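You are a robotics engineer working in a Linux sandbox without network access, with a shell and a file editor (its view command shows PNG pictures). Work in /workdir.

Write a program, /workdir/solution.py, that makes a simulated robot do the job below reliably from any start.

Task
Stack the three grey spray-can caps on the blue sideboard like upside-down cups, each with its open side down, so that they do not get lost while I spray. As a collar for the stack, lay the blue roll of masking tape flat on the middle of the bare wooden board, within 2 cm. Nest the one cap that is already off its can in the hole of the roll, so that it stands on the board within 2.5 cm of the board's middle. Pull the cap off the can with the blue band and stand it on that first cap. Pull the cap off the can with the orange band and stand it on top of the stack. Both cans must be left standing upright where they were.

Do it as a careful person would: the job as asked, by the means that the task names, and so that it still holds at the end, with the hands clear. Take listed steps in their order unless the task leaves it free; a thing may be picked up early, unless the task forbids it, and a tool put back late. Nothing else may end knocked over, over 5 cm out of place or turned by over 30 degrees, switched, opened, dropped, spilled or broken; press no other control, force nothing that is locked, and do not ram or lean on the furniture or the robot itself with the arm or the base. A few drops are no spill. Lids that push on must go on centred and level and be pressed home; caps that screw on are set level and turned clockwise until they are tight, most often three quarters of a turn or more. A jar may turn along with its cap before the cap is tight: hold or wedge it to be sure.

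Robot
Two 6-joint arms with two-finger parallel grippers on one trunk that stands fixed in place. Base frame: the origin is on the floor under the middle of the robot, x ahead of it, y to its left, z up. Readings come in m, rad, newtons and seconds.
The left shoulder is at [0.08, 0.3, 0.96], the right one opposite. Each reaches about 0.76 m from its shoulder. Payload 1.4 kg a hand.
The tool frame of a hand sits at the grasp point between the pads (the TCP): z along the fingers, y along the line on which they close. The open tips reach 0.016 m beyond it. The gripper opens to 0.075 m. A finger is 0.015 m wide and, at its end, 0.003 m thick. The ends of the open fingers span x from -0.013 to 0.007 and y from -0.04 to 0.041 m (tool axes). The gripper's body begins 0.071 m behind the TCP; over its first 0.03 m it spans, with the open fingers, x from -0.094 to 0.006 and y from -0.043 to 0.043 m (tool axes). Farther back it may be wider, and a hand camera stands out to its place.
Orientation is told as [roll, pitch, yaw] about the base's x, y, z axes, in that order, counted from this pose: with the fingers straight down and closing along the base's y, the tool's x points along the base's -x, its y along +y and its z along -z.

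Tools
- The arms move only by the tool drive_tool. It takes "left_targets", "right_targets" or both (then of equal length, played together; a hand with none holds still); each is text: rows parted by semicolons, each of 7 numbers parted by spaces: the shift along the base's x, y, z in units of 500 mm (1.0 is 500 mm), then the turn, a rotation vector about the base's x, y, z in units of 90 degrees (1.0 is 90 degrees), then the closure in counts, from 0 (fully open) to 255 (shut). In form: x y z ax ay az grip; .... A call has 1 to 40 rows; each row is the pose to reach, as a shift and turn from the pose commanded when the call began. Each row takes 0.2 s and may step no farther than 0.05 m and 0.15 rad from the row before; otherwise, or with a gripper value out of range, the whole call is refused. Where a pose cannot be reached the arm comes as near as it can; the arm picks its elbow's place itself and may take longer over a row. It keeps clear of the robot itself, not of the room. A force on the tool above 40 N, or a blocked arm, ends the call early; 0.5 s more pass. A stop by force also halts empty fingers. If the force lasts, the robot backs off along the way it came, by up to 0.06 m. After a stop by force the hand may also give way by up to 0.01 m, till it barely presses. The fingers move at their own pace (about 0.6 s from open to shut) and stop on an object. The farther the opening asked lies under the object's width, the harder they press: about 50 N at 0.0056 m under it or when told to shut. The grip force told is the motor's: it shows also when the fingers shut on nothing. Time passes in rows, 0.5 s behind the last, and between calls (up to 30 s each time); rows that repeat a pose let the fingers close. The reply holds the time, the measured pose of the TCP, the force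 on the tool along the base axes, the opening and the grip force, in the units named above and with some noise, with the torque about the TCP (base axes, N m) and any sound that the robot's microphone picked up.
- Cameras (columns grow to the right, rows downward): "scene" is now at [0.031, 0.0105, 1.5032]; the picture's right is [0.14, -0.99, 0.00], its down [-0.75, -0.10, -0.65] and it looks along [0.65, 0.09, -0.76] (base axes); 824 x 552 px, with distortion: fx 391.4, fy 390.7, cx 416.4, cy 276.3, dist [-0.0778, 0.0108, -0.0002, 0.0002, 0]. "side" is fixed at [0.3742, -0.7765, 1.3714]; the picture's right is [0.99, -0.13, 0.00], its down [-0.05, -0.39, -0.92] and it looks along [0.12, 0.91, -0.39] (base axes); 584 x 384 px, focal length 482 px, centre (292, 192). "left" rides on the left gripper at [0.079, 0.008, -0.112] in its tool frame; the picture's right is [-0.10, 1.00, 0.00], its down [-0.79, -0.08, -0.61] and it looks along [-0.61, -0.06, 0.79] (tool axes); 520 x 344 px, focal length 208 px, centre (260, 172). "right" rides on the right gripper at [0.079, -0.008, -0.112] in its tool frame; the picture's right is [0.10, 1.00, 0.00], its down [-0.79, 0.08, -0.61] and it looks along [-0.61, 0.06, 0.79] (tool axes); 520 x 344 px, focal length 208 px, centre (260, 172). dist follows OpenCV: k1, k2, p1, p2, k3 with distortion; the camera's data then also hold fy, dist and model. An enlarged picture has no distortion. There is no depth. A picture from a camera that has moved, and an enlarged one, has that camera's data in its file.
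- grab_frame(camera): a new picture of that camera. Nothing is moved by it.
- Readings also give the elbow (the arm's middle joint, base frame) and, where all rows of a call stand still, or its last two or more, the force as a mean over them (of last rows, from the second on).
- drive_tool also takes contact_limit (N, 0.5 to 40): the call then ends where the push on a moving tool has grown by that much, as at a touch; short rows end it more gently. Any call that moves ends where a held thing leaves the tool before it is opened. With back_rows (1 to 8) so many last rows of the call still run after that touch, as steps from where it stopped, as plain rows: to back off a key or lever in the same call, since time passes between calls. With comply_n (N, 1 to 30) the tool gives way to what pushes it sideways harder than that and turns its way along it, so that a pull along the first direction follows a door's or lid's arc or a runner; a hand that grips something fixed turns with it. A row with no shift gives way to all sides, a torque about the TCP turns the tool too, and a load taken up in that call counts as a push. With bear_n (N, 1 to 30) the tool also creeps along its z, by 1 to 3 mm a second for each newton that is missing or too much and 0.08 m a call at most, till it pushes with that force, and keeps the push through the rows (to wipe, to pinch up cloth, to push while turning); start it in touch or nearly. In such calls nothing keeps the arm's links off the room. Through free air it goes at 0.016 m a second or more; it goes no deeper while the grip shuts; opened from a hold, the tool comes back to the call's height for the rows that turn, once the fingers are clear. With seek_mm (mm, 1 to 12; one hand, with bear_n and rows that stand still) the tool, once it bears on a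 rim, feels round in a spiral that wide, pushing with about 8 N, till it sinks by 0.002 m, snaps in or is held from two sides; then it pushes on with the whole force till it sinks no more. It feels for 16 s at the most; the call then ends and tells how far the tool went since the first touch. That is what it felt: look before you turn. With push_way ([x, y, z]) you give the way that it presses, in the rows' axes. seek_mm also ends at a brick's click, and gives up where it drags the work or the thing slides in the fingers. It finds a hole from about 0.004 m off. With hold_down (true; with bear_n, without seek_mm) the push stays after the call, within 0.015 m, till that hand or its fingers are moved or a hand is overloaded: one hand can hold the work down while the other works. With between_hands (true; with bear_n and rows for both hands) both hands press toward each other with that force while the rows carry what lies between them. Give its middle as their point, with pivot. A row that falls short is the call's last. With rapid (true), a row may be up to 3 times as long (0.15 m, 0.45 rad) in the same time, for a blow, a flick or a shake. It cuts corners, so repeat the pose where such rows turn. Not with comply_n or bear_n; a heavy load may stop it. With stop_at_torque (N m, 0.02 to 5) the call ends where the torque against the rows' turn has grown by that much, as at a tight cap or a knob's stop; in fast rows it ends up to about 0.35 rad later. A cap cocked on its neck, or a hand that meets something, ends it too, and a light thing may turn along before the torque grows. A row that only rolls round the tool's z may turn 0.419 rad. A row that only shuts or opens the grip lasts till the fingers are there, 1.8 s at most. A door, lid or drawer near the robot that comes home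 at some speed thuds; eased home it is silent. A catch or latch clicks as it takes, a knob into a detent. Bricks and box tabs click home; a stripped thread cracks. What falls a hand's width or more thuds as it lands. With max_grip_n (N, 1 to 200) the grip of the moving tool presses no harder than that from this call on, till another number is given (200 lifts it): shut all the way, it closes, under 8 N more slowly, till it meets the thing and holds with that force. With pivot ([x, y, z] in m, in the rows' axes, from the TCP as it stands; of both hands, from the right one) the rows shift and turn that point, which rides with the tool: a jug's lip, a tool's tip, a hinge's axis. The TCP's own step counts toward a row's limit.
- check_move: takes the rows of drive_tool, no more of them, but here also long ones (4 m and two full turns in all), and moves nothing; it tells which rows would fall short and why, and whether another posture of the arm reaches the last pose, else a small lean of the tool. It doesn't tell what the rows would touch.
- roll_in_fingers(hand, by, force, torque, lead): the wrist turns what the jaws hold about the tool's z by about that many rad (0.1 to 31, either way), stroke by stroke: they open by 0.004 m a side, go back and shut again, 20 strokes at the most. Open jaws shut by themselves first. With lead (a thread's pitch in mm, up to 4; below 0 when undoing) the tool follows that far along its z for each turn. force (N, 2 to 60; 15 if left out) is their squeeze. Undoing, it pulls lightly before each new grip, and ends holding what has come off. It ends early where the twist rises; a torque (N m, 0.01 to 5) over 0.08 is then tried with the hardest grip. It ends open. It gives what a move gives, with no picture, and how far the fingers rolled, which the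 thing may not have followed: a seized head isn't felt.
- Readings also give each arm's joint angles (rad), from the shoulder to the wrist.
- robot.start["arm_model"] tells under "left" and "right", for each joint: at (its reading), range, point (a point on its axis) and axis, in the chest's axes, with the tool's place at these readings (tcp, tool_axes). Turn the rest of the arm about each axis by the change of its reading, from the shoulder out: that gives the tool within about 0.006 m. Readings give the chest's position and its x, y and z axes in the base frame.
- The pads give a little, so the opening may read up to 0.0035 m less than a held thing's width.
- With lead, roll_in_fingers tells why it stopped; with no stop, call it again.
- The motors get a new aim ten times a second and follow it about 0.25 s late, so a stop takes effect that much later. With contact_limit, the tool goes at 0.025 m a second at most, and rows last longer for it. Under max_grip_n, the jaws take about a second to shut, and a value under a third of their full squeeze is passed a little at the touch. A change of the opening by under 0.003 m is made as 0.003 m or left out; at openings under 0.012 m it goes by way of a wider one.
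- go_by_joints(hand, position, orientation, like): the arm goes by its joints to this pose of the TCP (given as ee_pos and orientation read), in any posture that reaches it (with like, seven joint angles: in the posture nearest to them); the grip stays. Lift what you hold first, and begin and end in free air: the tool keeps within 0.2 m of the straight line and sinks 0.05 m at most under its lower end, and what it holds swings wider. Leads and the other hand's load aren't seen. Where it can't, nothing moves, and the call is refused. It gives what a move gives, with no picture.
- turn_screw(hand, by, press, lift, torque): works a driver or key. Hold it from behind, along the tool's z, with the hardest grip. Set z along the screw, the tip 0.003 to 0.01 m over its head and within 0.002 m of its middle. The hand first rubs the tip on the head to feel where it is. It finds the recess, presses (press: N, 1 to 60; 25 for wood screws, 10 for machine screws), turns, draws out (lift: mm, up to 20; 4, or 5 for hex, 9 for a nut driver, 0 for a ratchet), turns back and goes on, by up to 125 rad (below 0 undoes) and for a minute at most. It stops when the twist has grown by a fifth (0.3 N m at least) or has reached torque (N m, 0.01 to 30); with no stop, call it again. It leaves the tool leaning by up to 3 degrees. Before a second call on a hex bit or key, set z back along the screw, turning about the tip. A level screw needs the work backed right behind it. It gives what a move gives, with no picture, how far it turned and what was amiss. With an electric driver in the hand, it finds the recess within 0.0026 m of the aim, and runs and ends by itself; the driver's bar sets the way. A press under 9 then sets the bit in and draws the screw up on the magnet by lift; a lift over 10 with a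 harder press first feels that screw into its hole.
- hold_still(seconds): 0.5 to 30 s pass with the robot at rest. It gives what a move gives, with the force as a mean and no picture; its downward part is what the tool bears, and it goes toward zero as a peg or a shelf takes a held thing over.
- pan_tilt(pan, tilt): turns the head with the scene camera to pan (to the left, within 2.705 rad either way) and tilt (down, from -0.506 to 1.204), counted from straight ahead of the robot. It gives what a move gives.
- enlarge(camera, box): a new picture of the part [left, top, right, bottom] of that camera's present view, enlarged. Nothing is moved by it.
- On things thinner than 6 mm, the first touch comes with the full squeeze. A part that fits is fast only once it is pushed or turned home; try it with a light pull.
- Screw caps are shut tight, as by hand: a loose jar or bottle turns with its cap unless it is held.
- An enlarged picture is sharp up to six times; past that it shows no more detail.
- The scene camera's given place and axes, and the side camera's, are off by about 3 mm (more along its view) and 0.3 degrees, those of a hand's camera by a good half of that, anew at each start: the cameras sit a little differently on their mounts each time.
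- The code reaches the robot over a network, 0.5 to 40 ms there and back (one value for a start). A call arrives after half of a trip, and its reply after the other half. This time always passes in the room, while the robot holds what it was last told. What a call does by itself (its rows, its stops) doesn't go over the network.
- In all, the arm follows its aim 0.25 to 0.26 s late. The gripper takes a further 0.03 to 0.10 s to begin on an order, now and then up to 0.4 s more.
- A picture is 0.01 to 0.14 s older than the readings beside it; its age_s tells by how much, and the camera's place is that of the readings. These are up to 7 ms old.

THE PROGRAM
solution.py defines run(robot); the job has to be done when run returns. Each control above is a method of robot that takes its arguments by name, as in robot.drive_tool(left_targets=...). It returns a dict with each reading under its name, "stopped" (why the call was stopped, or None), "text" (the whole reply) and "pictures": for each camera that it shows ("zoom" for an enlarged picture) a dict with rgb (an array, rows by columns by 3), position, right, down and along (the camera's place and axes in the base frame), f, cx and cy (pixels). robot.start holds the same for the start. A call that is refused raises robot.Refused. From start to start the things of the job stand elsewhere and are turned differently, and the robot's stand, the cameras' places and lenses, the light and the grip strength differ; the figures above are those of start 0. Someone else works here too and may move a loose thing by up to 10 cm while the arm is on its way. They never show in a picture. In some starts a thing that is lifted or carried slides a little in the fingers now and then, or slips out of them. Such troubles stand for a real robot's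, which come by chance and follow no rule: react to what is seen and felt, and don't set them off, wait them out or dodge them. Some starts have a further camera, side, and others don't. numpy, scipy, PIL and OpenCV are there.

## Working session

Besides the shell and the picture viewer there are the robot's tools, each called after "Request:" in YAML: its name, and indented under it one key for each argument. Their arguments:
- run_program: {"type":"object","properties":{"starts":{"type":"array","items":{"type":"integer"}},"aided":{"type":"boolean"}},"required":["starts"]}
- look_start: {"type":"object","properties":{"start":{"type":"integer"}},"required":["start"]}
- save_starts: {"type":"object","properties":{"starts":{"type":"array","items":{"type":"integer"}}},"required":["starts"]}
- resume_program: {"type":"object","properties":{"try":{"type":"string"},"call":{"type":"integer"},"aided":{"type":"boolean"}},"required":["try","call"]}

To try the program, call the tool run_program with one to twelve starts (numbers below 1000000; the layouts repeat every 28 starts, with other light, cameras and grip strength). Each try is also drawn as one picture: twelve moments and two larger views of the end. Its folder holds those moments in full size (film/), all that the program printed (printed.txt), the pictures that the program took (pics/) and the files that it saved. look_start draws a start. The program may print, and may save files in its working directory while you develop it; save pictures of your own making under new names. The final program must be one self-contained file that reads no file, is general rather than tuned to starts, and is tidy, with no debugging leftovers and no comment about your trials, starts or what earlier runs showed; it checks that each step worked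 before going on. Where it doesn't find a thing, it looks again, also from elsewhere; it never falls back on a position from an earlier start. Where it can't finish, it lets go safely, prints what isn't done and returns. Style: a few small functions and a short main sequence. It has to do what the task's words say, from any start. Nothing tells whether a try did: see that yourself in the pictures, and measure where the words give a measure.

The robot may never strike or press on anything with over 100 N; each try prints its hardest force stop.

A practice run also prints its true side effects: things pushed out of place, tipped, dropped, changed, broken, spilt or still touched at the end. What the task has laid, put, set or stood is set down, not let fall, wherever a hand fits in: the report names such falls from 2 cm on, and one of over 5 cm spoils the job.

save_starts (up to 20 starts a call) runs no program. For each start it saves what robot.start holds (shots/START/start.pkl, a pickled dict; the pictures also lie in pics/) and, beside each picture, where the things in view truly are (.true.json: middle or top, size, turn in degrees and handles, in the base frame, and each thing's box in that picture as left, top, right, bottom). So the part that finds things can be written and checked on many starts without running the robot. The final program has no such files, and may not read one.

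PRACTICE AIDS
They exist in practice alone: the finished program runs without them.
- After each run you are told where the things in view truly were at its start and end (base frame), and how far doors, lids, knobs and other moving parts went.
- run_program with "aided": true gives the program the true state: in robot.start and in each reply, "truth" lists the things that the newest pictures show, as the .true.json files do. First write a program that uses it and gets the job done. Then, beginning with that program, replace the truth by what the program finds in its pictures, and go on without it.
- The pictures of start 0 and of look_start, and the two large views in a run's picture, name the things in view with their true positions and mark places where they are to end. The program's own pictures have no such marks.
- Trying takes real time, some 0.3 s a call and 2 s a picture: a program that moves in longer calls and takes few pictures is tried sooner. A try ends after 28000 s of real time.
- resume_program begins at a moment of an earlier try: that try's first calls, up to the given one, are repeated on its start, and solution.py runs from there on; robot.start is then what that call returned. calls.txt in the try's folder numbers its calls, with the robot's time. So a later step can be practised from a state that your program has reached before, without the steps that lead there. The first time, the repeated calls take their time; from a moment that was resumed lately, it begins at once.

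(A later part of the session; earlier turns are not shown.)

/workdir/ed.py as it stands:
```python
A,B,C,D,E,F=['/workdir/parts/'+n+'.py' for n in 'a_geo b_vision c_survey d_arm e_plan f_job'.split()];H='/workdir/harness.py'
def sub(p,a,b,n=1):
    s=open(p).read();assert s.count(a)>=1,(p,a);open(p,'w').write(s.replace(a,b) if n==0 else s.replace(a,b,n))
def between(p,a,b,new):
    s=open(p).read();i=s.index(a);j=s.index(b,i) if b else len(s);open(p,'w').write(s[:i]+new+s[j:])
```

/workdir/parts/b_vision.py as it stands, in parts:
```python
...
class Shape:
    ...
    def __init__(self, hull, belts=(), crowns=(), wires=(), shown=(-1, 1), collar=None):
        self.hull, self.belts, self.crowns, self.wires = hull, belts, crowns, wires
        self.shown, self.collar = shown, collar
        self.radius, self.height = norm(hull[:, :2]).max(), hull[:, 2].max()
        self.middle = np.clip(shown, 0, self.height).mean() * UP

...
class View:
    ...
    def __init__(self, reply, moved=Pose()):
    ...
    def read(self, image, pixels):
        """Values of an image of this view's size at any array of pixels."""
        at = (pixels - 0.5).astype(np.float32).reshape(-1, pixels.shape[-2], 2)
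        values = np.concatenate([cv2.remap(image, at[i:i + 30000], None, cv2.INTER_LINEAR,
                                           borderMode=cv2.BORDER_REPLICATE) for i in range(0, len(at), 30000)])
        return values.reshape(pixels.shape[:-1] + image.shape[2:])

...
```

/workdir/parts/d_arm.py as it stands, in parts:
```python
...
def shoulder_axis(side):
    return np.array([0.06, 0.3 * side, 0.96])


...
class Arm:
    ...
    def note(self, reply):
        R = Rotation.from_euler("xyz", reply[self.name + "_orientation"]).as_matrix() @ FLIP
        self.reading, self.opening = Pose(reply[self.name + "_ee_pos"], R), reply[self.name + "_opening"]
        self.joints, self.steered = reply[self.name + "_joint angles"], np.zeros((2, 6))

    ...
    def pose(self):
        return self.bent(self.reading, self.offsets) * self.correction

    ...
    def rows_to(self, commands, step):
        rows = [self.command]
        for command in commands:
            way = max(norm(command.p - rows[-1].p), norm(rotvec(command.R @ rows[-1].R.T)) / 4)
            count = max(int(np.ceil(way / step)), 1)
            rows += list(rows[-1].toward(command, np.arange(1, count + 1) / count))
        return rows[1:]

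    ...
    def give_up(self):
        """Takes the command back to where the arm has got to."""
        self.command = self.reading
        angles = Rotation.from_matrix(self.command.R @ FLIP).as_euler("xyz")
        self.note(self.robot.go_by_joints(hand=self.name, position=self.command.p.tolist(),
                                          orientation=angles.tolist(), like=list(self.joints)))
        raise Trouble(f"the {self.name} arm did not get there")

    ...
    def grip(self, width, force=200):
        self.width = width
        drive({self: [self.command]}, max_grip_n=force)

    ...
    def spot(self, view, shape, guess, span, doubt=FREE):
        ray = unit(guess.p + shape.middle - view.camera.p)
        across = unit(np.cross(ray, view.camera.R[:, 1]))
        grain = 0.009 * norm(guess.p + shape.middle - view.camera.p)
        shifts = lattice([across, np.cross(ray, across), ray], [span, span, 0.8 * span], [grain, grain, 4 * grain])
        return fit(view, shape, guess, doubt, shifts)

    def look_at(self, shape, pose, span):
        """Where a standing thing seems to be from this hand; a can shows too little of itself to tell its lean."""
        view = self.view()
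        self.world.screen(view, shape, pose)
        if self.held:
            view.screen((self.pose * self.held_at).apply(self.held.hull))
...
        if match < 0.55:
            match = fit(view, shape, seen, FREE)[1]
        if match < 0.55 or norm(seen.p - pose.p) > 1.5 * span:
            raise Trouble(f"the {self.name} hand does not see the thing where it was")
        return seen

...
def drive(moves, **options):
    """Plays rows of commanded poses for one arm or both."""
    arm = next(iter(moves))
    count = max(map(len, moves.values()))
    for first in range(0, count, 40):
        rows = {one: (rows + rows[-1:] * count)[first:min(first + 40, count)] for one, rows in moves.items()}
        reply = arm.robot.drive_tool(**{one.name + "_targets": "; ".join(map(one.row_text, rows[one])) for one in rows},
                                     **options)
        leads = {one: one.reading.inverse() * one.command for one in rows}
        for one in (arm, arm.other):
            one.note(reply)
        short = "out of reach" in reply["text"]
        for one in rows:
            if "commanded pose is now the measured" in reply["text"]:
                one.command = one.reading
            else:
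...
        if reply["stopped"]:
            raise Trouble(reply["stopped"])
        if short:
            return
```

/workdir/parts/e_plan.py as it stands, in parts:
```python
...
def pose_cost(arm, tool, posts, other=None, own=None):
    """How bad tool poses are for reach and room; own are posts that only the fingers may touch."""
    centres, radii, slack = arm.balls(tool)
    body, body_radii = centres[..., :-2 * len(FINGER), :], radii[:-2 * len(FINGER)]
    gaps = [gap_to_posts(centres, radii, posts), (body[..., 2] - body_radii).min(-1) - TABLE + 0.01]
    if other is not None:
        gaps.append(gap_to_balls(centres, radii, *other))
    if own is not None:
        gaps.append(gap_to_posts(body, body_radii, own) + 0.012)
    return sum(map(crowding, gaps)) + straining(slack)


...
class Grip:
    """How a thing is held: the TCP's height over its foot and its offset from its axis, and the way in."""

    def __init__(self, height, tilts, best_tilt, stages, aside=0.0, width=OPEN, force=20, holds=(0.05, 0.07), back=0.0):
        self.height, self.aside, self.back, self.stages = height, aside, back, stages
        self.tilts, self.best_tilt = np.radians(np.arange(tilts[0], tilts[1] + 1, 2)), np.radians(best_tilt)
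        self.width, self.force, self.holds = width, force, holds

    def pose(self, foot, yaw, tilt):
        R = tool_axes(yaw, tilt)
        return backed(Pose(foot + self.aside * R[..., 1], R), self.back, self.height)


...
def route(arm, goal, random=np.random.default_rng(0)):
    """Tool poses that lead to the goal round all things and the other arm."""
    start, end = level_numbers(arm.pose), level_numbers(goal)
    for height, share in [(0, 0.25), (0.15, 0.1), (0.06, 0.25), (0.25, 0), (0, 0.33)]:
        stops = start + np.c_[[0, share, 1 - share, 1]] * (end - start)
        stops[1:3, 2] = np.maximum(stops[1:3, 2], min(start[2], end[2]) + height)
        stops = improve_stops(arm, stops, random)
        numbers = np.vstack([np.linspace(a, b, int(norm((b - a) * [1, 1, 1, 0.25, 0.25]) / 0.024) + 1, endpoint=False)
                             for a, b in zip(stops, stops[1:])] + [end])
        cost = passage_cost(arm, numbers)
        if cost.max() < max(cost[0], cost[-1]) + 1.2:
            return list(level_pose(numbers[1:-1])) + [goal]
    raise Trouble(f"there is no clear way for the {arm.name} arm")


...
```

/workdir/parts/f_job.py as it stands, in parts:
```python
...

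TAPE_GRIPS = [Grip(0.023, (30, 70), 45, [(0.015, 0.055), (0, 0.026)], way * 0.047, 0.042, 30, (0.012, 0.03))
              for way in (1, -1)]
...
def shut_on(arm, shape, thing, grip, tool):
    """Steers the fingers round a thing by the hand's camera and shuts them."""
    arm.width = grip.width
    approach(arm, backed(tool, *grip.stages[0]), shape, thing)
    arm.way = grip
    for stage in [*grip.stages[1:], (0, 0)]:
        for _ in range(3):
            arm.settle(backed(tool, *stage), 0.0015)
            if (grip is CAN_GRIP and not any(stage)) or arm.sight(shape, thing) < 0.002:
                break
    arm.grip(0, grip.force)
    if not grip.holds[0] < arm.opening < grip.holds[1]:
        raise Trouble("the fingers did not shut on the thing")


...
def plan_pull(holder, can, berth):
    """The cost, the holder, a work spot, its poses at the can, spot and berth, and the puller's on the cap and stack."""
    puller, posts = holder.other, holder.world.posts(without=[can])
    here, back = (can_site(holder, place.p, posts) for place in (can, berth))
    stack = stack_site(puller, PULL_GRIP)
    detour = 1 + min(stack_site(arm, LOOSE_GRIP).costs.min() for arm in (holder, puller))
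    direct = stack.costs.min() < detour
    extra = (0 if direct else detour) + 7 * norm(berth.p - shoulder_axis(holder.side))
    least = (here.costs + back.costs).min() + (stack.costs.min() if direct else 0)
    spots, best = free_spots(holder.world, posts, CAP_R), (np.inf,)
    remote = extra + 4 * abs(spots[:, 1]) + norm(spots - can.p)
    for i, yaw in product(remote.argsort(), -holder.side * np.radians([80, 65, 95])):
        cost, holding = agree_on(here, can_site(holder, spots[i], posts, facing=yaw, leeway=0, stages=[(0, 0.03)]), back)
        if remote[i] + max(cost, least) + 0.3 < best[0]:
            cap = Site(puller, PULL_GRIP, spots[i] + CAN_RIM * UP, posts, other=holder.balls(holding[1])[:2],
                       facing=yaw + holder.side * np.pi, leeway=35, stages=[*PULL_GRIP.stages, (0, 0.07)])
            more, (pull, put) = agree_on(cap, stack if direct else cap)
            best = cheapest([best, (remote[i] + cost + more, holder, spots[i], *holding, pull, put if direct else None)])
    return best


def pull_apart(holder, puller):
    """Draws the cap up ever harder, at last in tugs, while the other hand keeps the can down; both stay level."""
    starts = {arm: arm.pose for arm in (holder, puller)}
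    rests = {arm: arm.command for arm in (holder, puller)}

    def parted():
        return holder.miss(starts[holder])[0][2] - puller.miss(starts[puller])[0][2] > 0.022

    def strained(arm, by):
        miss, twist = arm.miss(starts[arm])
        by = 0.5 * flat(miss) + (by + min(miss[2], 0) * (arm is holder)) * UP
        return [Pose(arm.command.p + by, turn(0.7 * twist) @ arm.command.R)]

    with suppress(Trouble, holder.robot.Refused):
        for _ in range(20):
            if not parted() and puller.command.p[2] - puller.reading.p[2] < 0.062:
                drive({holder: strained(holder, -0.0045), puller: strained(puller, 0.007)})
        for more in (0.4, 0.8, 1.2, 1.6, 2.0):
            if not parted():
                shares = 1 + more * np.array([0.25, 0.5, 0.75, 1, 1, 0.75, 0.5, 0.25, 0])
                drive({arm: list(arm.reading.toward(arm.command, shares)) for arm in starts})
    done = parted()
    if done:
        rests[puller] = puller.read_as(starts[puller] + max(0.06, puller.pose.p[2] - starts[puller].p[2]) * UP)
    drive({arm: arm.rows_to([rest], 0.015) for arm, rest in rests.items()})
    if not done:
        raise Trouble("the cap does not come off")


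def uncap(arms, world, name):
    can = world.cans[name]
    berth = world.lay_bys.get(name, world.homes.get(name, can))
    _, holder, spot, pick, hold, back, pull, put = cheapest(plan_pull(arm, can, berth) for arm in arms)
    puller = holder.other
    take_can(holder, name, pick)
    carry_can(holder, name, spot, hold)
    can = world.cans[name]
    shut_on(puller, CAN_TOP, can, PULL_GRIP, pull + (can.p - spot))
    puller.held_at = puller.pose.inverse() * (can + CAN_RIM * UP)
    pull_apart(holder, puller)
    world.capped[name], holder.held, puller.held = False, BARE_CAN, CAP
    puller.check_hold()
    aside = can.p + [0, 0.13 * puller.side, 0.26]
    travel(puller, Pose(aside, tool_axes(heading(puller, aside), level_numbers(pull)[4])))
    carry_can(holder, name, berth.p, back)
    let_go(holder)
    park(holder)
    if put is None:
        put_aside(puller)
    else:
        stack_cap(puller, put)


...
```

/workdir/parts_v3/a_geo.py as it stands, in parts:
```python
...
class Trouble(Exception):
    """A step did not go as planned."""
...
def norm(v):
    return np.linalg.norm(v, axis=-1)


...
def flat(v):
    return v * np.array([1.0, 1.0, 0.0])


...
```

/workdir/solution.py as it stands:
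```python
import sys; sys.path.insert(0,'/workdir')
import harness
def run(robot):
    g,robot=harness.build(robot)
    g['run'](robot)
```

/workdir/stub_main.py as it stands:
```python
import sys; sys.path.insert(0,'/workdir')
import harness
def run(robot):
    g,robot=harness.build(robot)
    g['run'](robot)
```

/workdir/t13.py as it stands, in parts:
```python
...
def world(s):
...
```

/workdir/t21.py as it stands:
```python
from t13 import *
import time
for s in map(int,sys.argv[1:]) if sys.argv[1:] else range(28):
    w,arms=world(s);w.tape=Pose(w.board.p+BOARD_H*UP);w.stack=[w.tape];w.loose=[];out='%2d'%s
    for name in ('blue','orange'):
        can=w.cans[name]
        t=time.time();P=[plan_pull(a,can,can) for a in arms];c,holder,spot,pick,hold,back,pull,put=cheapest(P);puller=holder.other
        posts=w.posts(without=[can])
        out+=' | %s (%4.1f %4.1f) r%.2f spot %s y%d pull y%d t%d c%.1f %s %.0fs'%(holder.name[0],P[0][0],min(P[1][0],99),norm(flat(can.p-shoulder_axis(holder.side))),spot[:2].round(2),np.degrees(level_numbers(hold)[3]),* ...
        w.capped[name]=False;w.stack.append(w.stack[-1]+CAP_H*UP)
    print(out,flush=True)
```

```bash
cd /workdir && cat > /tmp/e4.py <<'EOF'
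import sys; sys.path.insert(0,'/workdir')
from ed import *
between(D,'''        for one in (arm, arm.other):
            one.note(reply)''','''        if reply["stopped"]:''','''        short = "out of reach" in reply["text"]
        for one in (arm, arm.other):
            one.note(reply)
            if "commanded pose is now the measured" in reply["text"]:
                one.command = one.reading
            elif one in rows:
                one.command = one.reading * leads[one] if short or reply["stopped"] else rows[one][-1]
''')
between(D,'''        self.command = self.reading
        angles''','''        raise Trouble(f"the {self.name} arm did not''','''        here, angles = self.reading, Rotation.from_matrix(self.reading.R @ FLIP).as_euler("xyz")
        try:
            self.note(self.robot.go_by_joints(hand=self.name, position=here.p.tolist(), orientation=angles.tolist(),
                                              like=list(self.joints)))
            self.command = here
        except self.robot.Refused:
            drive({self: self.rows_to([here], 0.02)})
''')
sub(D,'''        if match < 0.55 or norm(seen.p - pose.p) > 1.5 * span:''','''        if match < 0.55 or norm(seen.p - pose.p) > 1.5 * span or (tall and abs(seen.p - pose.p)[2] > 0.013):''')
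sub(D,'''        seen, match = self.spot(view, shape, pose, span, UNTURNED if shape.height > 2 * CAP_H else FREE)''','''        tall = shape.height > 2 * CAP_H
        seen, match = self.spot(view, shape, pose, span, UNTURNED if tall else FREE)''')
sub(E,'(body[..., 2] - body_radii).min(-1) - TABLE + 0.01]','3 * (body[..., 2] - body_radii - TABLE).min(-1)]')
sub(E,'if cost.max() < max(cost[0], cost[-1]) + 1.2:','if cost.max() < max(cost[0], min(cost[-1], 10)) + 1.2:')
between(E,'''    def __init__(self, height, tilts''','''    def pose(self, foot, yaw''','''    def __init__(self, height, tilts, best_tilt, stages, aside=0.0, back=0.0, force=200, width=OPEN, shut=0.0,
                 holds=(0.05, 0.07)):
        self.height, self.aside, self.back, self.stages = height, aside, back, stages
        self.tilts, self.best_tilt = np.radians(np.arange(tilts[0], tilts[1] + 1, 2)), np.radians(best_tilt)
        self.force, self.width, self.shut, self.holds = force, width, shut, holds

''')
between(F,'TAPE_GRIPS =','HOVER =','''TAPE_GRIPS = [Grip(0.023, (30, 70), 45, [(0.015, 0.055), (0, 0.026)], aside=way * 0.047, force=30, width=0.042,
                   holds=(0.012, 0.03)) for way in (1, -1)]
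LOOSE_GRIP = Grip(0.045, (46, 66), 56, [(0.06, 0.04), (0.03, 0.012)], back=0.003, force=15)
PULL_GRIP = Grip(0.036, (44, 76), 54, [(0.07, 0.015), (0.035, 0.003)], back=0.003)
CAN_GRIP = Grip(0.11, (82, 88), 86, [(0.075, 0.02), (0.04, 0.005)], shut=0.058, holds=(0.061, 0.07))
''')
sub(F,'arm.grip(0, grip.force)','arm.grip(grip.shut, grip.force)')
sub(F,'''    extra = (0 if direct else detour) + 7 * norm(berth.p - shoulder_axis(holder.side))
''','''    reach = max(norm(flat(place.p - shoulder_axis(holder.side))) for place in (can, berth))
    extra = (0 if direct else detour) + 7 * (1 + holder.world.attempt) * reach + 35 * max(reach - 0.57, 0)
''')
sub(F,'puller.command.p[2] - puller.reading.p[2] < 0.062','norm(puller.command.p - puller.reading.p) < 0.05')
sub(F,'(0.4, 0.8, 1.2, 1.6, 2.0)','(0.4, 0.8, 1.2, 1.6, 2.0, 2.4)')
sub(F,'''    aside = can.p + [0, 0.13 * puller.side, 0.26]''','''    aside = max(can.p, berth.p, key=lambda place: place[1] * puller.side) + [0, 0.13 * puller.side, 0.26]''')
EOF
python3 /tmp/e4.py; cat t18.py | head -30; timeout 550 python3 t21.py 1 5 8 10 12 13 14 15 19 24 26 27
```

```text
from t13 import *
def d(arm,tool,posts,grip):
    n=level_numbers(tool);c,r,sl=arm.balls(tool)
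    cost=max(pose_cost(arm,backed(tool,*st),posts) for st in [(0,0)]+grip.stages)
    return '%s y%4d t%2d s%3d g%3d c%4.1f'%(arm.name[0],np.degrees(n[3]),np.degrees(n[4]).round(),sl*1e3,gap_to_posts(c,r,posts)*1e3,cost)
for s in map(int,sys.argv[1:]) if sys.argv[1:] else range(28):
    w,arms=world(s);goal=w.board.p+BOARD_H*UP;tape=w.tape;posts=w.posts(without=[tape]);hi=posts[posts[:,3]>goal[2]]
    plans=[(*agree_on(Site(arm,grip,tape.p,posts),Site(arm,grip,goal,hi)),arm,grip) for arm in arms for grip in TAPE_GRIPS]
    c,(pick,put),arm,grip=min(plans,key=lambda p:p[0]);out='%2d T %4.1f '%(s,c)+d(arm,put,hi,grip)
    w.tape=Pose(goal);cap=w.loose[0]
    for k in range(3):
        posts=w.posts(without=[cap])
        plans=[(*agree_on(Site(arm,LOOSE_GRIP,cap.p,posts),stack_site(arm,LOOSE_GRIP)),arm) for arm in arms]
        c,(pick,put),arm=min(plans,key=lambda p:p[0]);out+=' | %4.1f '%c+d(arm,put,w.posts(without=w.stack+w.loose+[w.tape]),LOOSE_GRIP)
        w.stack.append(Pose(goal+k*CAP_H*UP));w.capped[['blue','orange','orange'][k]]=False;cap=Pose([.43,0,.8]);w.loose=[cap]
    print(out)
 1 | l ( 4.9  9.4) r0.57 spot [0.47 0.  ] y-80 pull y95 t64 c0.3 D s107 9s | r ( 8.1  5.4) r0.38 spot [0.43 0.  ] y80 pull y-85 t76 c0.5 D s31 6s
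 5 | l ( 6.7 14.9) r0.41 spot [0.44 0.  ] y-80 pull y80 t74 c0.5 D s27 8s | l ( 9.0 17.0) r0.66 spot [0.44 0.  ] y-80 pull y85 t74 c0.4 D s30 9s
 8 | r ( 7.1  6.4) r0.62 spot [0.41 0.  ] y80 pull y-100 t62 c0.2 D s63 6s | r (10.5  4.5) r0.43 spot [0.45 0.  ] y80 pull y-95 t62 c0.3 D s49 6s
10 | l ( 5.0  7.0) r0.38 spot [0.49 0.  ] y-80 pull y90 t66 c0.4 D s41 7s | r ( 6.6  5.9) r0.37 spot [0.49 0.  ] y80 pull y-85 t76 c0.6 D s30 11s
12 | l ( 6.4  9.6) r0.61 spot [0.46 0.  ] y-80 pull y95 t59 c0.2 D s84 3s | r (110.2  6.0) r0.49 spot [0.46 0.  ] y80 pull y-95 t59 c0.2 - 4s
13 | l ( 5.0 11.8) r0.43 spot [0.46 0.  ] y-80 pull y80 t68 c0.5 D s47 10s | r ( 9.1  5.7) r0.47 spot [0.46 0.  ] y80 pull y-85 t76 c0.5 D s25 8s
14 | l ( 6.6 55.5) r0.45 spot [0.45 0.08] y-80 pull y75 t70 c1.0 D s36 4s | r ( 5.5  4.4) r0.49 spot [0.45 0.  ] y80 pull y-95 t58 c0.3 D s52 6s
15 | l ( 5.9  7.7) r0.44 spot [0.46 0.  ] y-80 pull y95 t59 c0.3 - 5s | r (11.7  5.5) r0.58 spot [0.54 0.  ] y80 pull y-90 t74 c0.7 D s74 10s
19 | l ( 5.4 15.9) r0.57 spot [0.49 0.  ] y-80 pull y85 t70 c0.5 D s39 7s | r ( 5.9  5.0) r0.37 spot [0.41 0.  ] y80 pull y-100 t64 c0.3 D s47 7s
24 | l ( 5.1 12.2) r0.42 spot [0.54 0.  ] y-80 pull y85 t70 c0.5 D s48 9s | r ( 7.3  6.3) r0.42 spot [0.46 0.  ] y80 pull y-95 t62 c0.3 - 9s
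26 | l ( 4.4  5.7) r0.40 spot [0.42 0.  ] y-80 pull y100 t62 c0.2 D s103 5s | r (11.3  6.4) r0.38 spot [0.5 0. ] y80 pull y-90 t66 c0.4 - 6s
27 | l ( 6.3 11.4) r0.41 spot [0.46 0.  ] y-80 pull y90 t52 c0.4 - 5s | r ( 8.8  4.6) r0.52 spot [0.46 0.  ] y80 pull y-95 t59 c0.3 D s90 4s
```

```bash
cd /workdir && timeout 550 python3 t18.py 2>&1 | cut -c1-200
```

```text
 0 T  0.1 r y  21 t52 s 57 g 30 c 0.0 |  0.0 r y  16 t56 s 72 g 33 c 0.0 |  0.0 r y  16 t56 s 60 g 64 c 0.0 |  0.0 r y  21 t58 s 52 g 52 c 0.0
 1 T  0.2 r y  47 t44 s 55 g 38 c 0.0 |  0.8 r y  -2 t62 s 99 g 34 c 0.0 |  0.1 r y   7 t56 s 77 g 65 c 0.0 |  0.1 r y  12 t54 s 53 g 57 c 0.0
 2 T  0.2 r y  45 t48 s 60 g 33 c 0.0 |  0.0 l y -30 t56 s 54 g 33 c 0.0 |  0.0 l y -30 t58 s 50 g 83 c 0.0 |  0.1 l y -30 t62 s 49 g120 c 0.0
 3 T  0.6 r y  44 t54 s 35 g 47 c 0.4 |  0.4 r y  29 t62 s 53 g 34 c 0.0 |  0.2 r y  29 t62 s 45 g 85 c 0.1 |  0.4 l y -44 t62 s 47 g 47 c 0.0
 4 T  0.3 l y -23 t54 s 49 g 27 c 0.1 |  0.2 l y  -3 t56 s 47 g 29 c 0.1 |  0.1 l y  -8 t60 s 55 g 45 c 0.0 |  0.2 l y  -8 t62 s 47 g 45 c 0.1
 5 T 38.6 r y  38 t56 s  7 g-17 c37.8 |  9.3 r y  -6 t66 s 12 g  2 c 5.7 |  3.7 r y   8 t64 s 14 g 25 c 3.1 | 14.5 r y   8 t66 s  8 g 33 c11.1
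 6 T  3.8 l y -28 t56 s 23 g  6 c 3.0 |  1.1 l y  -3 t62 s 29 g 13 c 0.9 |  0.4 l y -23 t62 s 32 g 61 c 0.4 |  1.4 l y -23 t64 s 25 g 82 c 0.9
 7 T  0.0 l y -21 t44 s 60 g 66 c 0.0 |  0.0 l y -21 t56 s106 g 33 c 0.0 |  0.0 l y -21 t56 s 94 g 84 c 0.0 |  0.0 l y -21 t56 s 76 g124 c 0.0
 8 T  0.5 l y -22 t52 s 42 g 22 c 0.4 |  0.1 l y -17 t54 s 47 g 28 c 0.1 |  0.0 l y -17 t58 s 50 g 80 c 0.0 |  0.1 l y -17 t62 s 49 g 90 c 0.0
 9 T  0.2 r y  53 t46 s 60 g 36 c 0.0 |  0.0 l y -32 t60 s 49 g 33 c 0.0 |  0.0 r y  23 t56 s 77 g 63 c 0.0 |  0.0 r y  23 t56 s 60 g 63 c 0.0
10 T  4.3 r y  37 t56 s 23 g  4 c 3.5 |  2.0 r y  17 t62 s 34 g 12 c 0.8 |  0.7 r y  22 t62 s 26 g 45 c 0.6 |  2.3 r y  22 t64 s 20 g 91 c 1.8
11 T  0.3 l y -11 t54 s 52 g 53 c 0.0 |  0.0 l y -26 t56 s 51 g 33 c 0.0 |  0.0 l y -26 t60 s 55 g 79 c 0.0 |  0.1 l y -26 t62 s 47 g121 c 0.1
12 T  0.0 r y  14 t50 s 55 g 36 c 0.0 |  0.1 r y  14 t50 s 57 g 32 c 0.0 |  0.0 r y  14 t56 s 67 g 73 c 0.0 |  0.0 r y  14 t56 s 50 g 74 c 0.0
13 T  2.0 r y  36 t56 s 27 g 20 c 1.2 |  0.6 r y  11 t60 s 30 g 28 c 0.4 |  0.5 r y  16 t62 s 29 g 46 c 0.4 |  1.6 r y  21 t64 s 23 g 45 c 1.1
14 T  0.2 l y -38 t50 s 56 g 30 c 0.0 |  0.0 l y -23 t56 s 69 g 33 c 0.0 |  0.0 l y -23 t56 s 58 g 76 c 0.0 |  0.0 l y -23 t58 s 49 g 78 c 0.0
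15 T  1.1 l y -12 t54 s 35 g 12 c 0.8 |  0.7 l y  -2 t54 s 37 g 19 c 0.6 |  0.2 l y   2 t62 s 48 g 50 c 0.0 |  0.5 l y  -2 t62 s 39 g 40 c 0.3
16 T  0.1 r y  30 t52 s 54 g 31 c 0.0 |  0.0 l y -29 t58 s 51 g 33 c 0.0 |  0.1 l y -29 t62 s 54 g 78 c 0.0 |  0.1 r y  25 t60 s 53 g 92 c 0.0
17 T  0.4 l y -36 t54 s 44 g 27 c 0.2 |  0.1 l y -16 t58 s 50 g 31 c 0.0 |  0.1 r y  27 t62 s 50 g 74 c 0.0 |  0.3 l y -21 t62 s 41 g 75 c 0.2
18 T  0.2 l y -21 t52 s 52 g 30 c 0.0 |  0.1 l y  -1 t56 s 58 g 32 c 0.0 |  0.1 l y  -6 t56 s 51 g 49 c 0.0 |  0.1 l y  -6 t60 s 49 g 50 c 0.0
19 T  0.5 l y -37 t54 s 42 g 73 c 0.2 |  0.1 l y -17 t60 s 54 g 33 c 0.0 |  0.1 l y -17 t62 s 51 g 42 c 0.0 |  0.3 l y -22 t62 s 37 g 44 c 0.2
20 T  0.1 r y  36 t52 s 55 g 49 c 0.0 |  0.0 l y -28 t56 s 55 g 33 c 0.0 |  0.0 r y  26 t56 s 52 g 71 c 0.0 |  0.0 r y  26 t60 s 51 g 72 c 0.0
21 T  0.1 l y -16 t50 s 54 g 32 c 0.0 |  0.0 l y -21 t56 s 73 g 33 c 0.0 |  0.2 l y -21 t56 s 61 g 73 c 0.0 |  0.2 l y -21 t58 s 52 g 73 c 0.0
22 T  0.1 r y  19 t44 s 60 g 29 c 0.0 |  0.7 r y   9 t56 s103 g 33 c 0.0 |  0.2 r y   9 t56 s 91 g 66 c 0.0 |  0.2 r y  14 t56 s 75 g 57 c 0.0
23 T  0.4 l y  -9 t54 s 46 g 34 c 0.2 |  0.0 l y -24 t58 s 52 g 33 c 0.0 |  0.1 l y -24 t60 s 49 g 65 c 0.0 |  0.2 l y -24 t62 s 41 g 65 c 0.2
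24 T  2.7 r y  26 t56 s 25 g  9 c 2.0 |  1.2 r y   6 t62 s 36 g 12 c 0.8 |  0.4 r y  16 t62 s 33 g 43 c 0.3 |  1.0 r y  21 t64 s 27 g 70 c 0.5
25 T  0.6 r y  45 t54 s 37 g 31 c 0.3 |  0.1 r y  25 t62 s 55 g 34 c 0.0 |  0.1 r y  25 t62 s 46 g 72 c 0.1 |  0.4 r y  25 t62 s 32 g 75 c 0.4
26 T  0.2 r y   0 t52 s 55 g 33 c 0.0 |  0.1 r y  14 t52 s 77 g 32 c 0.0 |  0.0 r y  14 t56 s 79 g 84 c 0.0 |  0.0 r y  14 t56 s 62 g 90 c 0.0
27 T  0.2 l y  -8 t44 s 58 g 55 c 0.0 |  0.1 l y   1 t52 s 87 g 31 c 0.0 |  0.1 l y   1 t56 s 89 g 40 c 0.0 |  0.1 l y   1 t56 s 71 g 40 c 0.0
```

```bash
cd /workdir && cat > build.sh <<'EOF'
#!/bin/bash
cd /workdir
python3 - <<'PY'
import glob
head='"""Stacks three spray-can caps in a roll of tape on the wooden board, with two soft arms guided by their cameras."""\n'
open('solution.py','w').write(head+'\n'.join(open(f).read().rstrip('\n')+'\n' for f in sorted(glob.glob('parts/*.py'))))
PY
python3 -c "import solution" && wc -l solution.py && awk 'length>120' solution.py | wc -l
EOF
chmod +x build.sh; ./build.sh
```

```text
1367 solution.py
6
```

Request:
run_program:
  starts: [102,104,105]

```text
start 102: the program ran to its end; ended at 515 s after 422 calls; force stops 0; side effects: none; picture: runs/034_start102/film.png
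truly, at the start (base frame, m): masking tape middle [0.47, 0.069, 0.812], turned 90.0 degrees; bare sample board middle [0.654, 0.066, 0.809], turned 15.0 degrees; lid middle [0.46, -0.061, 0.826], turned 90.0 degrees; spray can middle [0.474, 0.186, 0.889], turned 122.0 degrees; lid middle [0.474, 0.186, 0.973], turned 122.0 degrees; spray can middle [0.415, -0.207, 0.889], turned -85.0 degrees; lid middle [0.415, -0.207, 0.973], turned -85.0 degrees; dial middle [0.47, 0.419, 0.848], turned to 0.0 degrees (shut 0.0, open 355.0); kitchen timer middle [0.47, 0.419, 0.817], turned 90.0 degrees; hand vacuum middle [0.57, -0.421, 0.876], turned 100.0 degrees; hand vacuum power button middle [0.556, -0.342, 0.952], slid to -0.0 (shut 0.0, open 0.002); kitchen scale middle [0.66, 0.369, 0.809], turned 90.0 degrees
truly, at the end (base frame, m): masking tape middle [0.657, 0.066, 0.83], turned 108.0 degrees; bare sample board middle [0.654, 0.066, 0.809], turned 15.0 degrees; lid middle [0.656, 0.066, 0.844], turned 126.0 degrees; spray can middle [0.473, 0.183, 0.889], turned 123.0 degrees; lid middle [0.656, 0.067, 0.895], turned -29.0 degrees; spray can middle [0.416, -0.209, 0.889], turned -85.0 degrees; lid middle [0.657, 0.068, 0.947], turned 16.0 degrees; dial middle [0.47, 0.419, 0.848], turned to 0.0 degrees (shut 0.0, open 355.0); hand vacuum power button middle [0.556, -0.342, 0.952], slid to -0.0 (shut 0.0, open 0.002); kitchen timer middle [0.47, 0.419, 0.817], turned 90.0 degrees; hand vacuum middle [0.57, -0.421, 0.876], turned 100.0 degrees
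truly, parts that move: dial turns from 0 (shut) to 355 (open) degrees: 0 at the start, 0 to 0 on the way, 0 at the end; hand vacuum power button slides from 0 (shut) to 2 (open) mm: -0 at the start, -0 to -0 on the way, -0 at the end; top sideboard drawer slides from 0 (shut) to 308 (open) mm: 0 at the start, 0 to 0 on the way, 0 at the end; kitchen scale tare button slides from 0 (shut) to 2 (open) mm: -0 at the start, -0 to -0 on the way, -0 at the end; middle sideboard drawer slides from 0 (shut) to 308 (open) mm: 0 at the start, 0 to 0 on the way, 0 at the end
The caps are stacked in the roll and both cans are in their places.

start 104: the program ran to its end; ended at 545 s after 449 calls; force stops 0; side effects: none; picture: runs/034_start104/film.png
truly, at the start (base frame, m): masking tape middle [0.404, 0.008, 0.812], turned -21.0 degrees; bare sample board middle [0.634, -0.009, 0.809], turned 40.0 degrees; lid middle [0.41, -0.123, 0.826], turned 90.0 degrees; spray can middle [0.368, 0.242, 0.889], turned -86.0 degrees; lid middle [0.368, 0.242, 0.973], turned -86.0 degrees; spray can middle [0.527, -0.204, 0.889], turned -12.0 degrees; lid middle [0.527, -0.204, 0.973], turned -12.0 degrees; dial middle [0.42, 0.357, 0.848], turned to 0.0 degrees (shut 0.0, open 355.0); kitchen timer middle [0.42, 0.357, 0.817], turned 90.0 degrees; kitchen scale middle [0.61, 0.307, 0.809], turned 90.0 degrees; hand vacuum middle [0.52, -0.521, 0.876], turned 100.0 degrees; top sideboard drawer middle [0.474, -0.15, 0.63], slid to 0.0 (shut 0.0, open 0.308)
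truly, at the end (base frame, m): masking tape middle [0.636, -0.009, 0.83], turned -27.0 degrees; bare sample board middle [0.634, -0.009, 0.809], turned 40.0 degrees; lid middle [0.636, -0.008, 0.844], turned 113.0 degrees; spray can middle [0.368, 0.242, 0.889], turned -87.0 degrees; lid middle [0.636, -0.01, 0.895], turned 5.0 degrees; spray can middle [0.528, -0.204, 0.889], turned -12.0 degrees; lid middle [0.635, -0.007, 0.947], turned 158.0 degrees; hand vacuum power button middle [0.506, -0.442, 0.952], slid to -0.0 (shut 0.0, open 0.002); dial middle [0.42, 0.357, 0.848], turned to 0.0 degrees (shut 0.0, open 355.0); kitchen timer middle [0.42, 0.357, 0.817], turned 90.0 degrees; hand vacuum middle [0.52, -0.521, 0.876], turned 100.0 degrees; kitchen scale middle [0.61, 0.307, 0.809], turned 90.0 degrees
truly, parts that move: dial turns from 0 (shut) to 355 (open) degrees: 0 at the start, 0 to 0 on the way, 0 at the end; top sideboard drawer slides from 0 (shut) to 308 (open) mm: 0 at the start, 0 to 0 on the way, 0 at the end; hand vacuum power button slides from 0 (shut) to 2 (open) mm: -0 at the start, -0 to -0 on the way, -0 at the end; kitchen scale tare button slides from 0 (shut) to 2 (open) mm: -0 at the start, -0 to -0 on the way, -0 at the end
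The caps are stacked in the roll and both cans are in their places.

start 105: the program ran to its end; ended at 501 s after 413 calls; force stops 0; side effects: none; picture: runs/034_start105/film.png
truly, at the start (base frame, m): masking tape middle [0.411, 0.204, 0.812], turned -15.0 degrees; bare sample board middle [0.648, 0.063, 0.809], turned -108.0 degrees; lid middle [0.41, 0.01, 0.826], turned 90.0 degrees; spray can middle [0.543, 0.246, 0.889], turned 112.0 degrees; lid middle [0.543, 0.246, 0.973], turned 112.0 degrees; spray can middle [0.429, -0.082, 0.889], turned -104.0 degrees; lid middle [0.429, -0.082, 0.973], turned -104.0 degrees; dial middle [0.42, 0.49, 0.848], turned to 0.0 degrees (shut 0.0, open 355.0); kitchen timer middle [0.42, 0.49, 0.817], turned 90.0 degrees; kitchen scale middle [0.61, 0.44, 0.809], turned 90.0 degrees; hand vacuum middle [0.52, -0.521, 0.876], turned 100.0 degrees; top sideboard drawer middle [0.474, -0.15, 0.63], slid to 0.0 (shut 0.0, open 0.308)
truly, at the end (base frame, m): masking tape middle [0.655, 0.061, 0.83], turned -31.0 degrees; bare sample board middle [0.648, 0.063, 0.809], turned -108.0 degrees; lid middle [0.653, 0.062, 0.844], turned 107.0 degrees; spray can middle [0.541, 0.247, 0.889], turned 112.0 degrees; lid middle [0.652, 0.062, 0.895], turned -1.0 degrees; spray can middle [0.431, -0.082, 0.889], turned -104.0 degrees; lid middle [0.653, 0.06, 0.947], turned -11.0 degrees; hand vacuum power button middle [0.506, -0.442, 0.952], slid to -0.0 (shut 0.0, open 0.002); dial middle [0.42, 0.49, 0.848], turned to 0.0 degrees (shut 0.0, open 355.0); kitchen timer middle [0.42, 0.49, 0.817], turned 90.0 degrees; hand vacuum middle [0.52, -0.521, 0.876], turned 100.0 degrees; kitchen scale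 middle [0.61, 0.44, 0.809], turned 90.0 degrees
truly, parts that move: dial turns from 0 (shut) to 355 (open) degrees: 0 at the start, 0 to 0 on the way, 0 at the end; top sideboard drawer slides from 0 (shut) to 308 (open) mm: 0 at the start, 0 to 0 on the way, 0 at the end; hand vacuum power button slides from 0 (shut) to 2 (open) mm: -0 at the start, -0 to -0 on the way, -0 at the end; kitchen scale tare button slides from 0 (shut) to 2 (open) mm: -0 at the start, -0 to -0 on the way, -0 at the end; left sideboard door turns from 0 (shut) to 108 (open) degrees: 0 at the start, 0 to 0 on the way, 0 at the end
The caps are stacked in the roll and both cans are in their places.
```

```bash
cd /workdir && cp solution.py good_034.py && rm -rf parts_v3 && cp -r parts parts_v3 && cp stub_main.py solution.py
```

```text
(no output)
```

View /workdir/runs/034_start105/film.png

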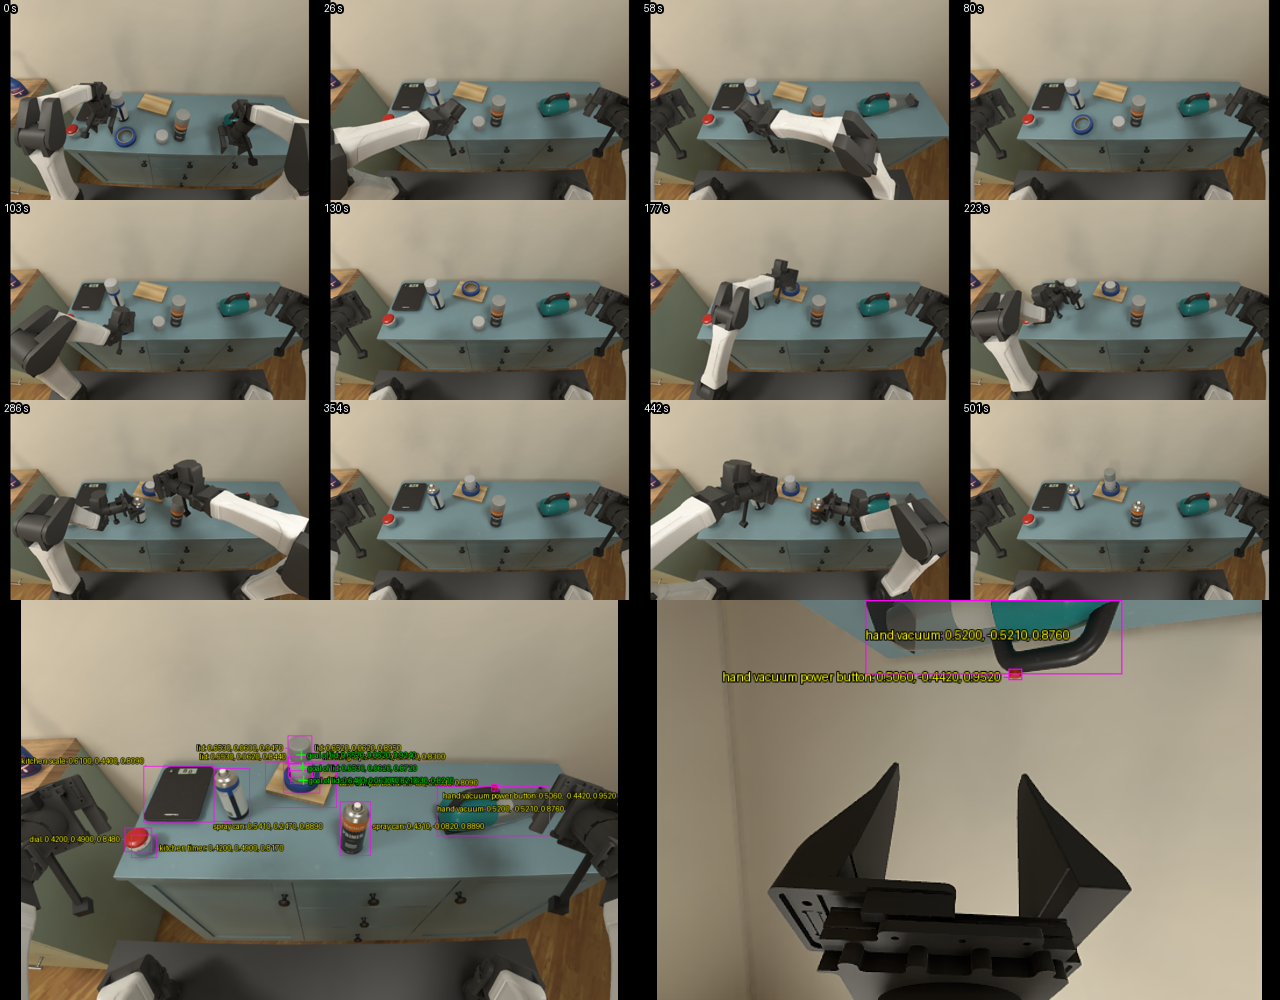

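```bash
cd /workdir && ls && wc -l parts/*.py good_034.py && cat build.sh && cat stub_main.py && cat lg.sh && ls runs 2>/dev/null | tail -5
```

```text
__pycache__
build.sh
camerr.pkl
ctl.py
dev.py
dev2.py
e1.py
e2.py
e3.py
e4.py
ed.py
geo0.py
good_034.py
harness.py
kin.py
lg.sh
lib_truth.py
mont.py
parts
parts_v1
parts_v2
parts_v3
pics
runs
shots
solution.py
start0
stub_cal.py
stub_look.py
stub_main.py
t1.py
t10.py
t11.py
t12.py
t12b.py
t13.py
t14.py
t15.py
t16.py
t17.py
t18.py
t19.py
t2.py
t20.py
t21.py
t22.py
t23.py
t24.py
t25.py
t26.py
t3.py
t4.py
t5.py
t6.py
t7.py
t8.py
t9.py
vis0.py
    98 parts/a_geo.py
   220 parts/b_vision.py
   230 parts/c_survey.py
   286 parts/d_arm.py
   126 parts/e_plan.py
   404 parts/f_job.py
  1367 good_034.py
  2731 total
#!/bin/bash
cd /workdir
python3 - <<'PY'
import glob
head='"""Stacks three spray-can caps in a roll of tape on the wooden board, with two soft arms guided by their cameras."""\n'
open('solution.py','w').write(head+'\n'.join(open(f).read().rstrip('\n')+'\n' for f in sorted(glob.glob('parts/*.py'))))
PY
python3 -c "import solution" && wc -l solution.py && awk 'length>120' solution.py | wc -l
import sys; sys.path.insert(0,'/workdir')
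import harness
def run(robot):
    g,robot=harness.build(robot)
    g['run'](robot)
#!/bin/bash
# lg.sh run from to [grep -v pattern]
awk -v a=$2 -v b=$3 '{n=substr($1,2)+0} n>=a && n<=b' runs/$1/log.txt | grep -v TRUTH | grep -vE "${4:-zzzz}" | cut -c1-${5:-170}
033_start27
033_start5
034_start102
034_start104
034_start105
```

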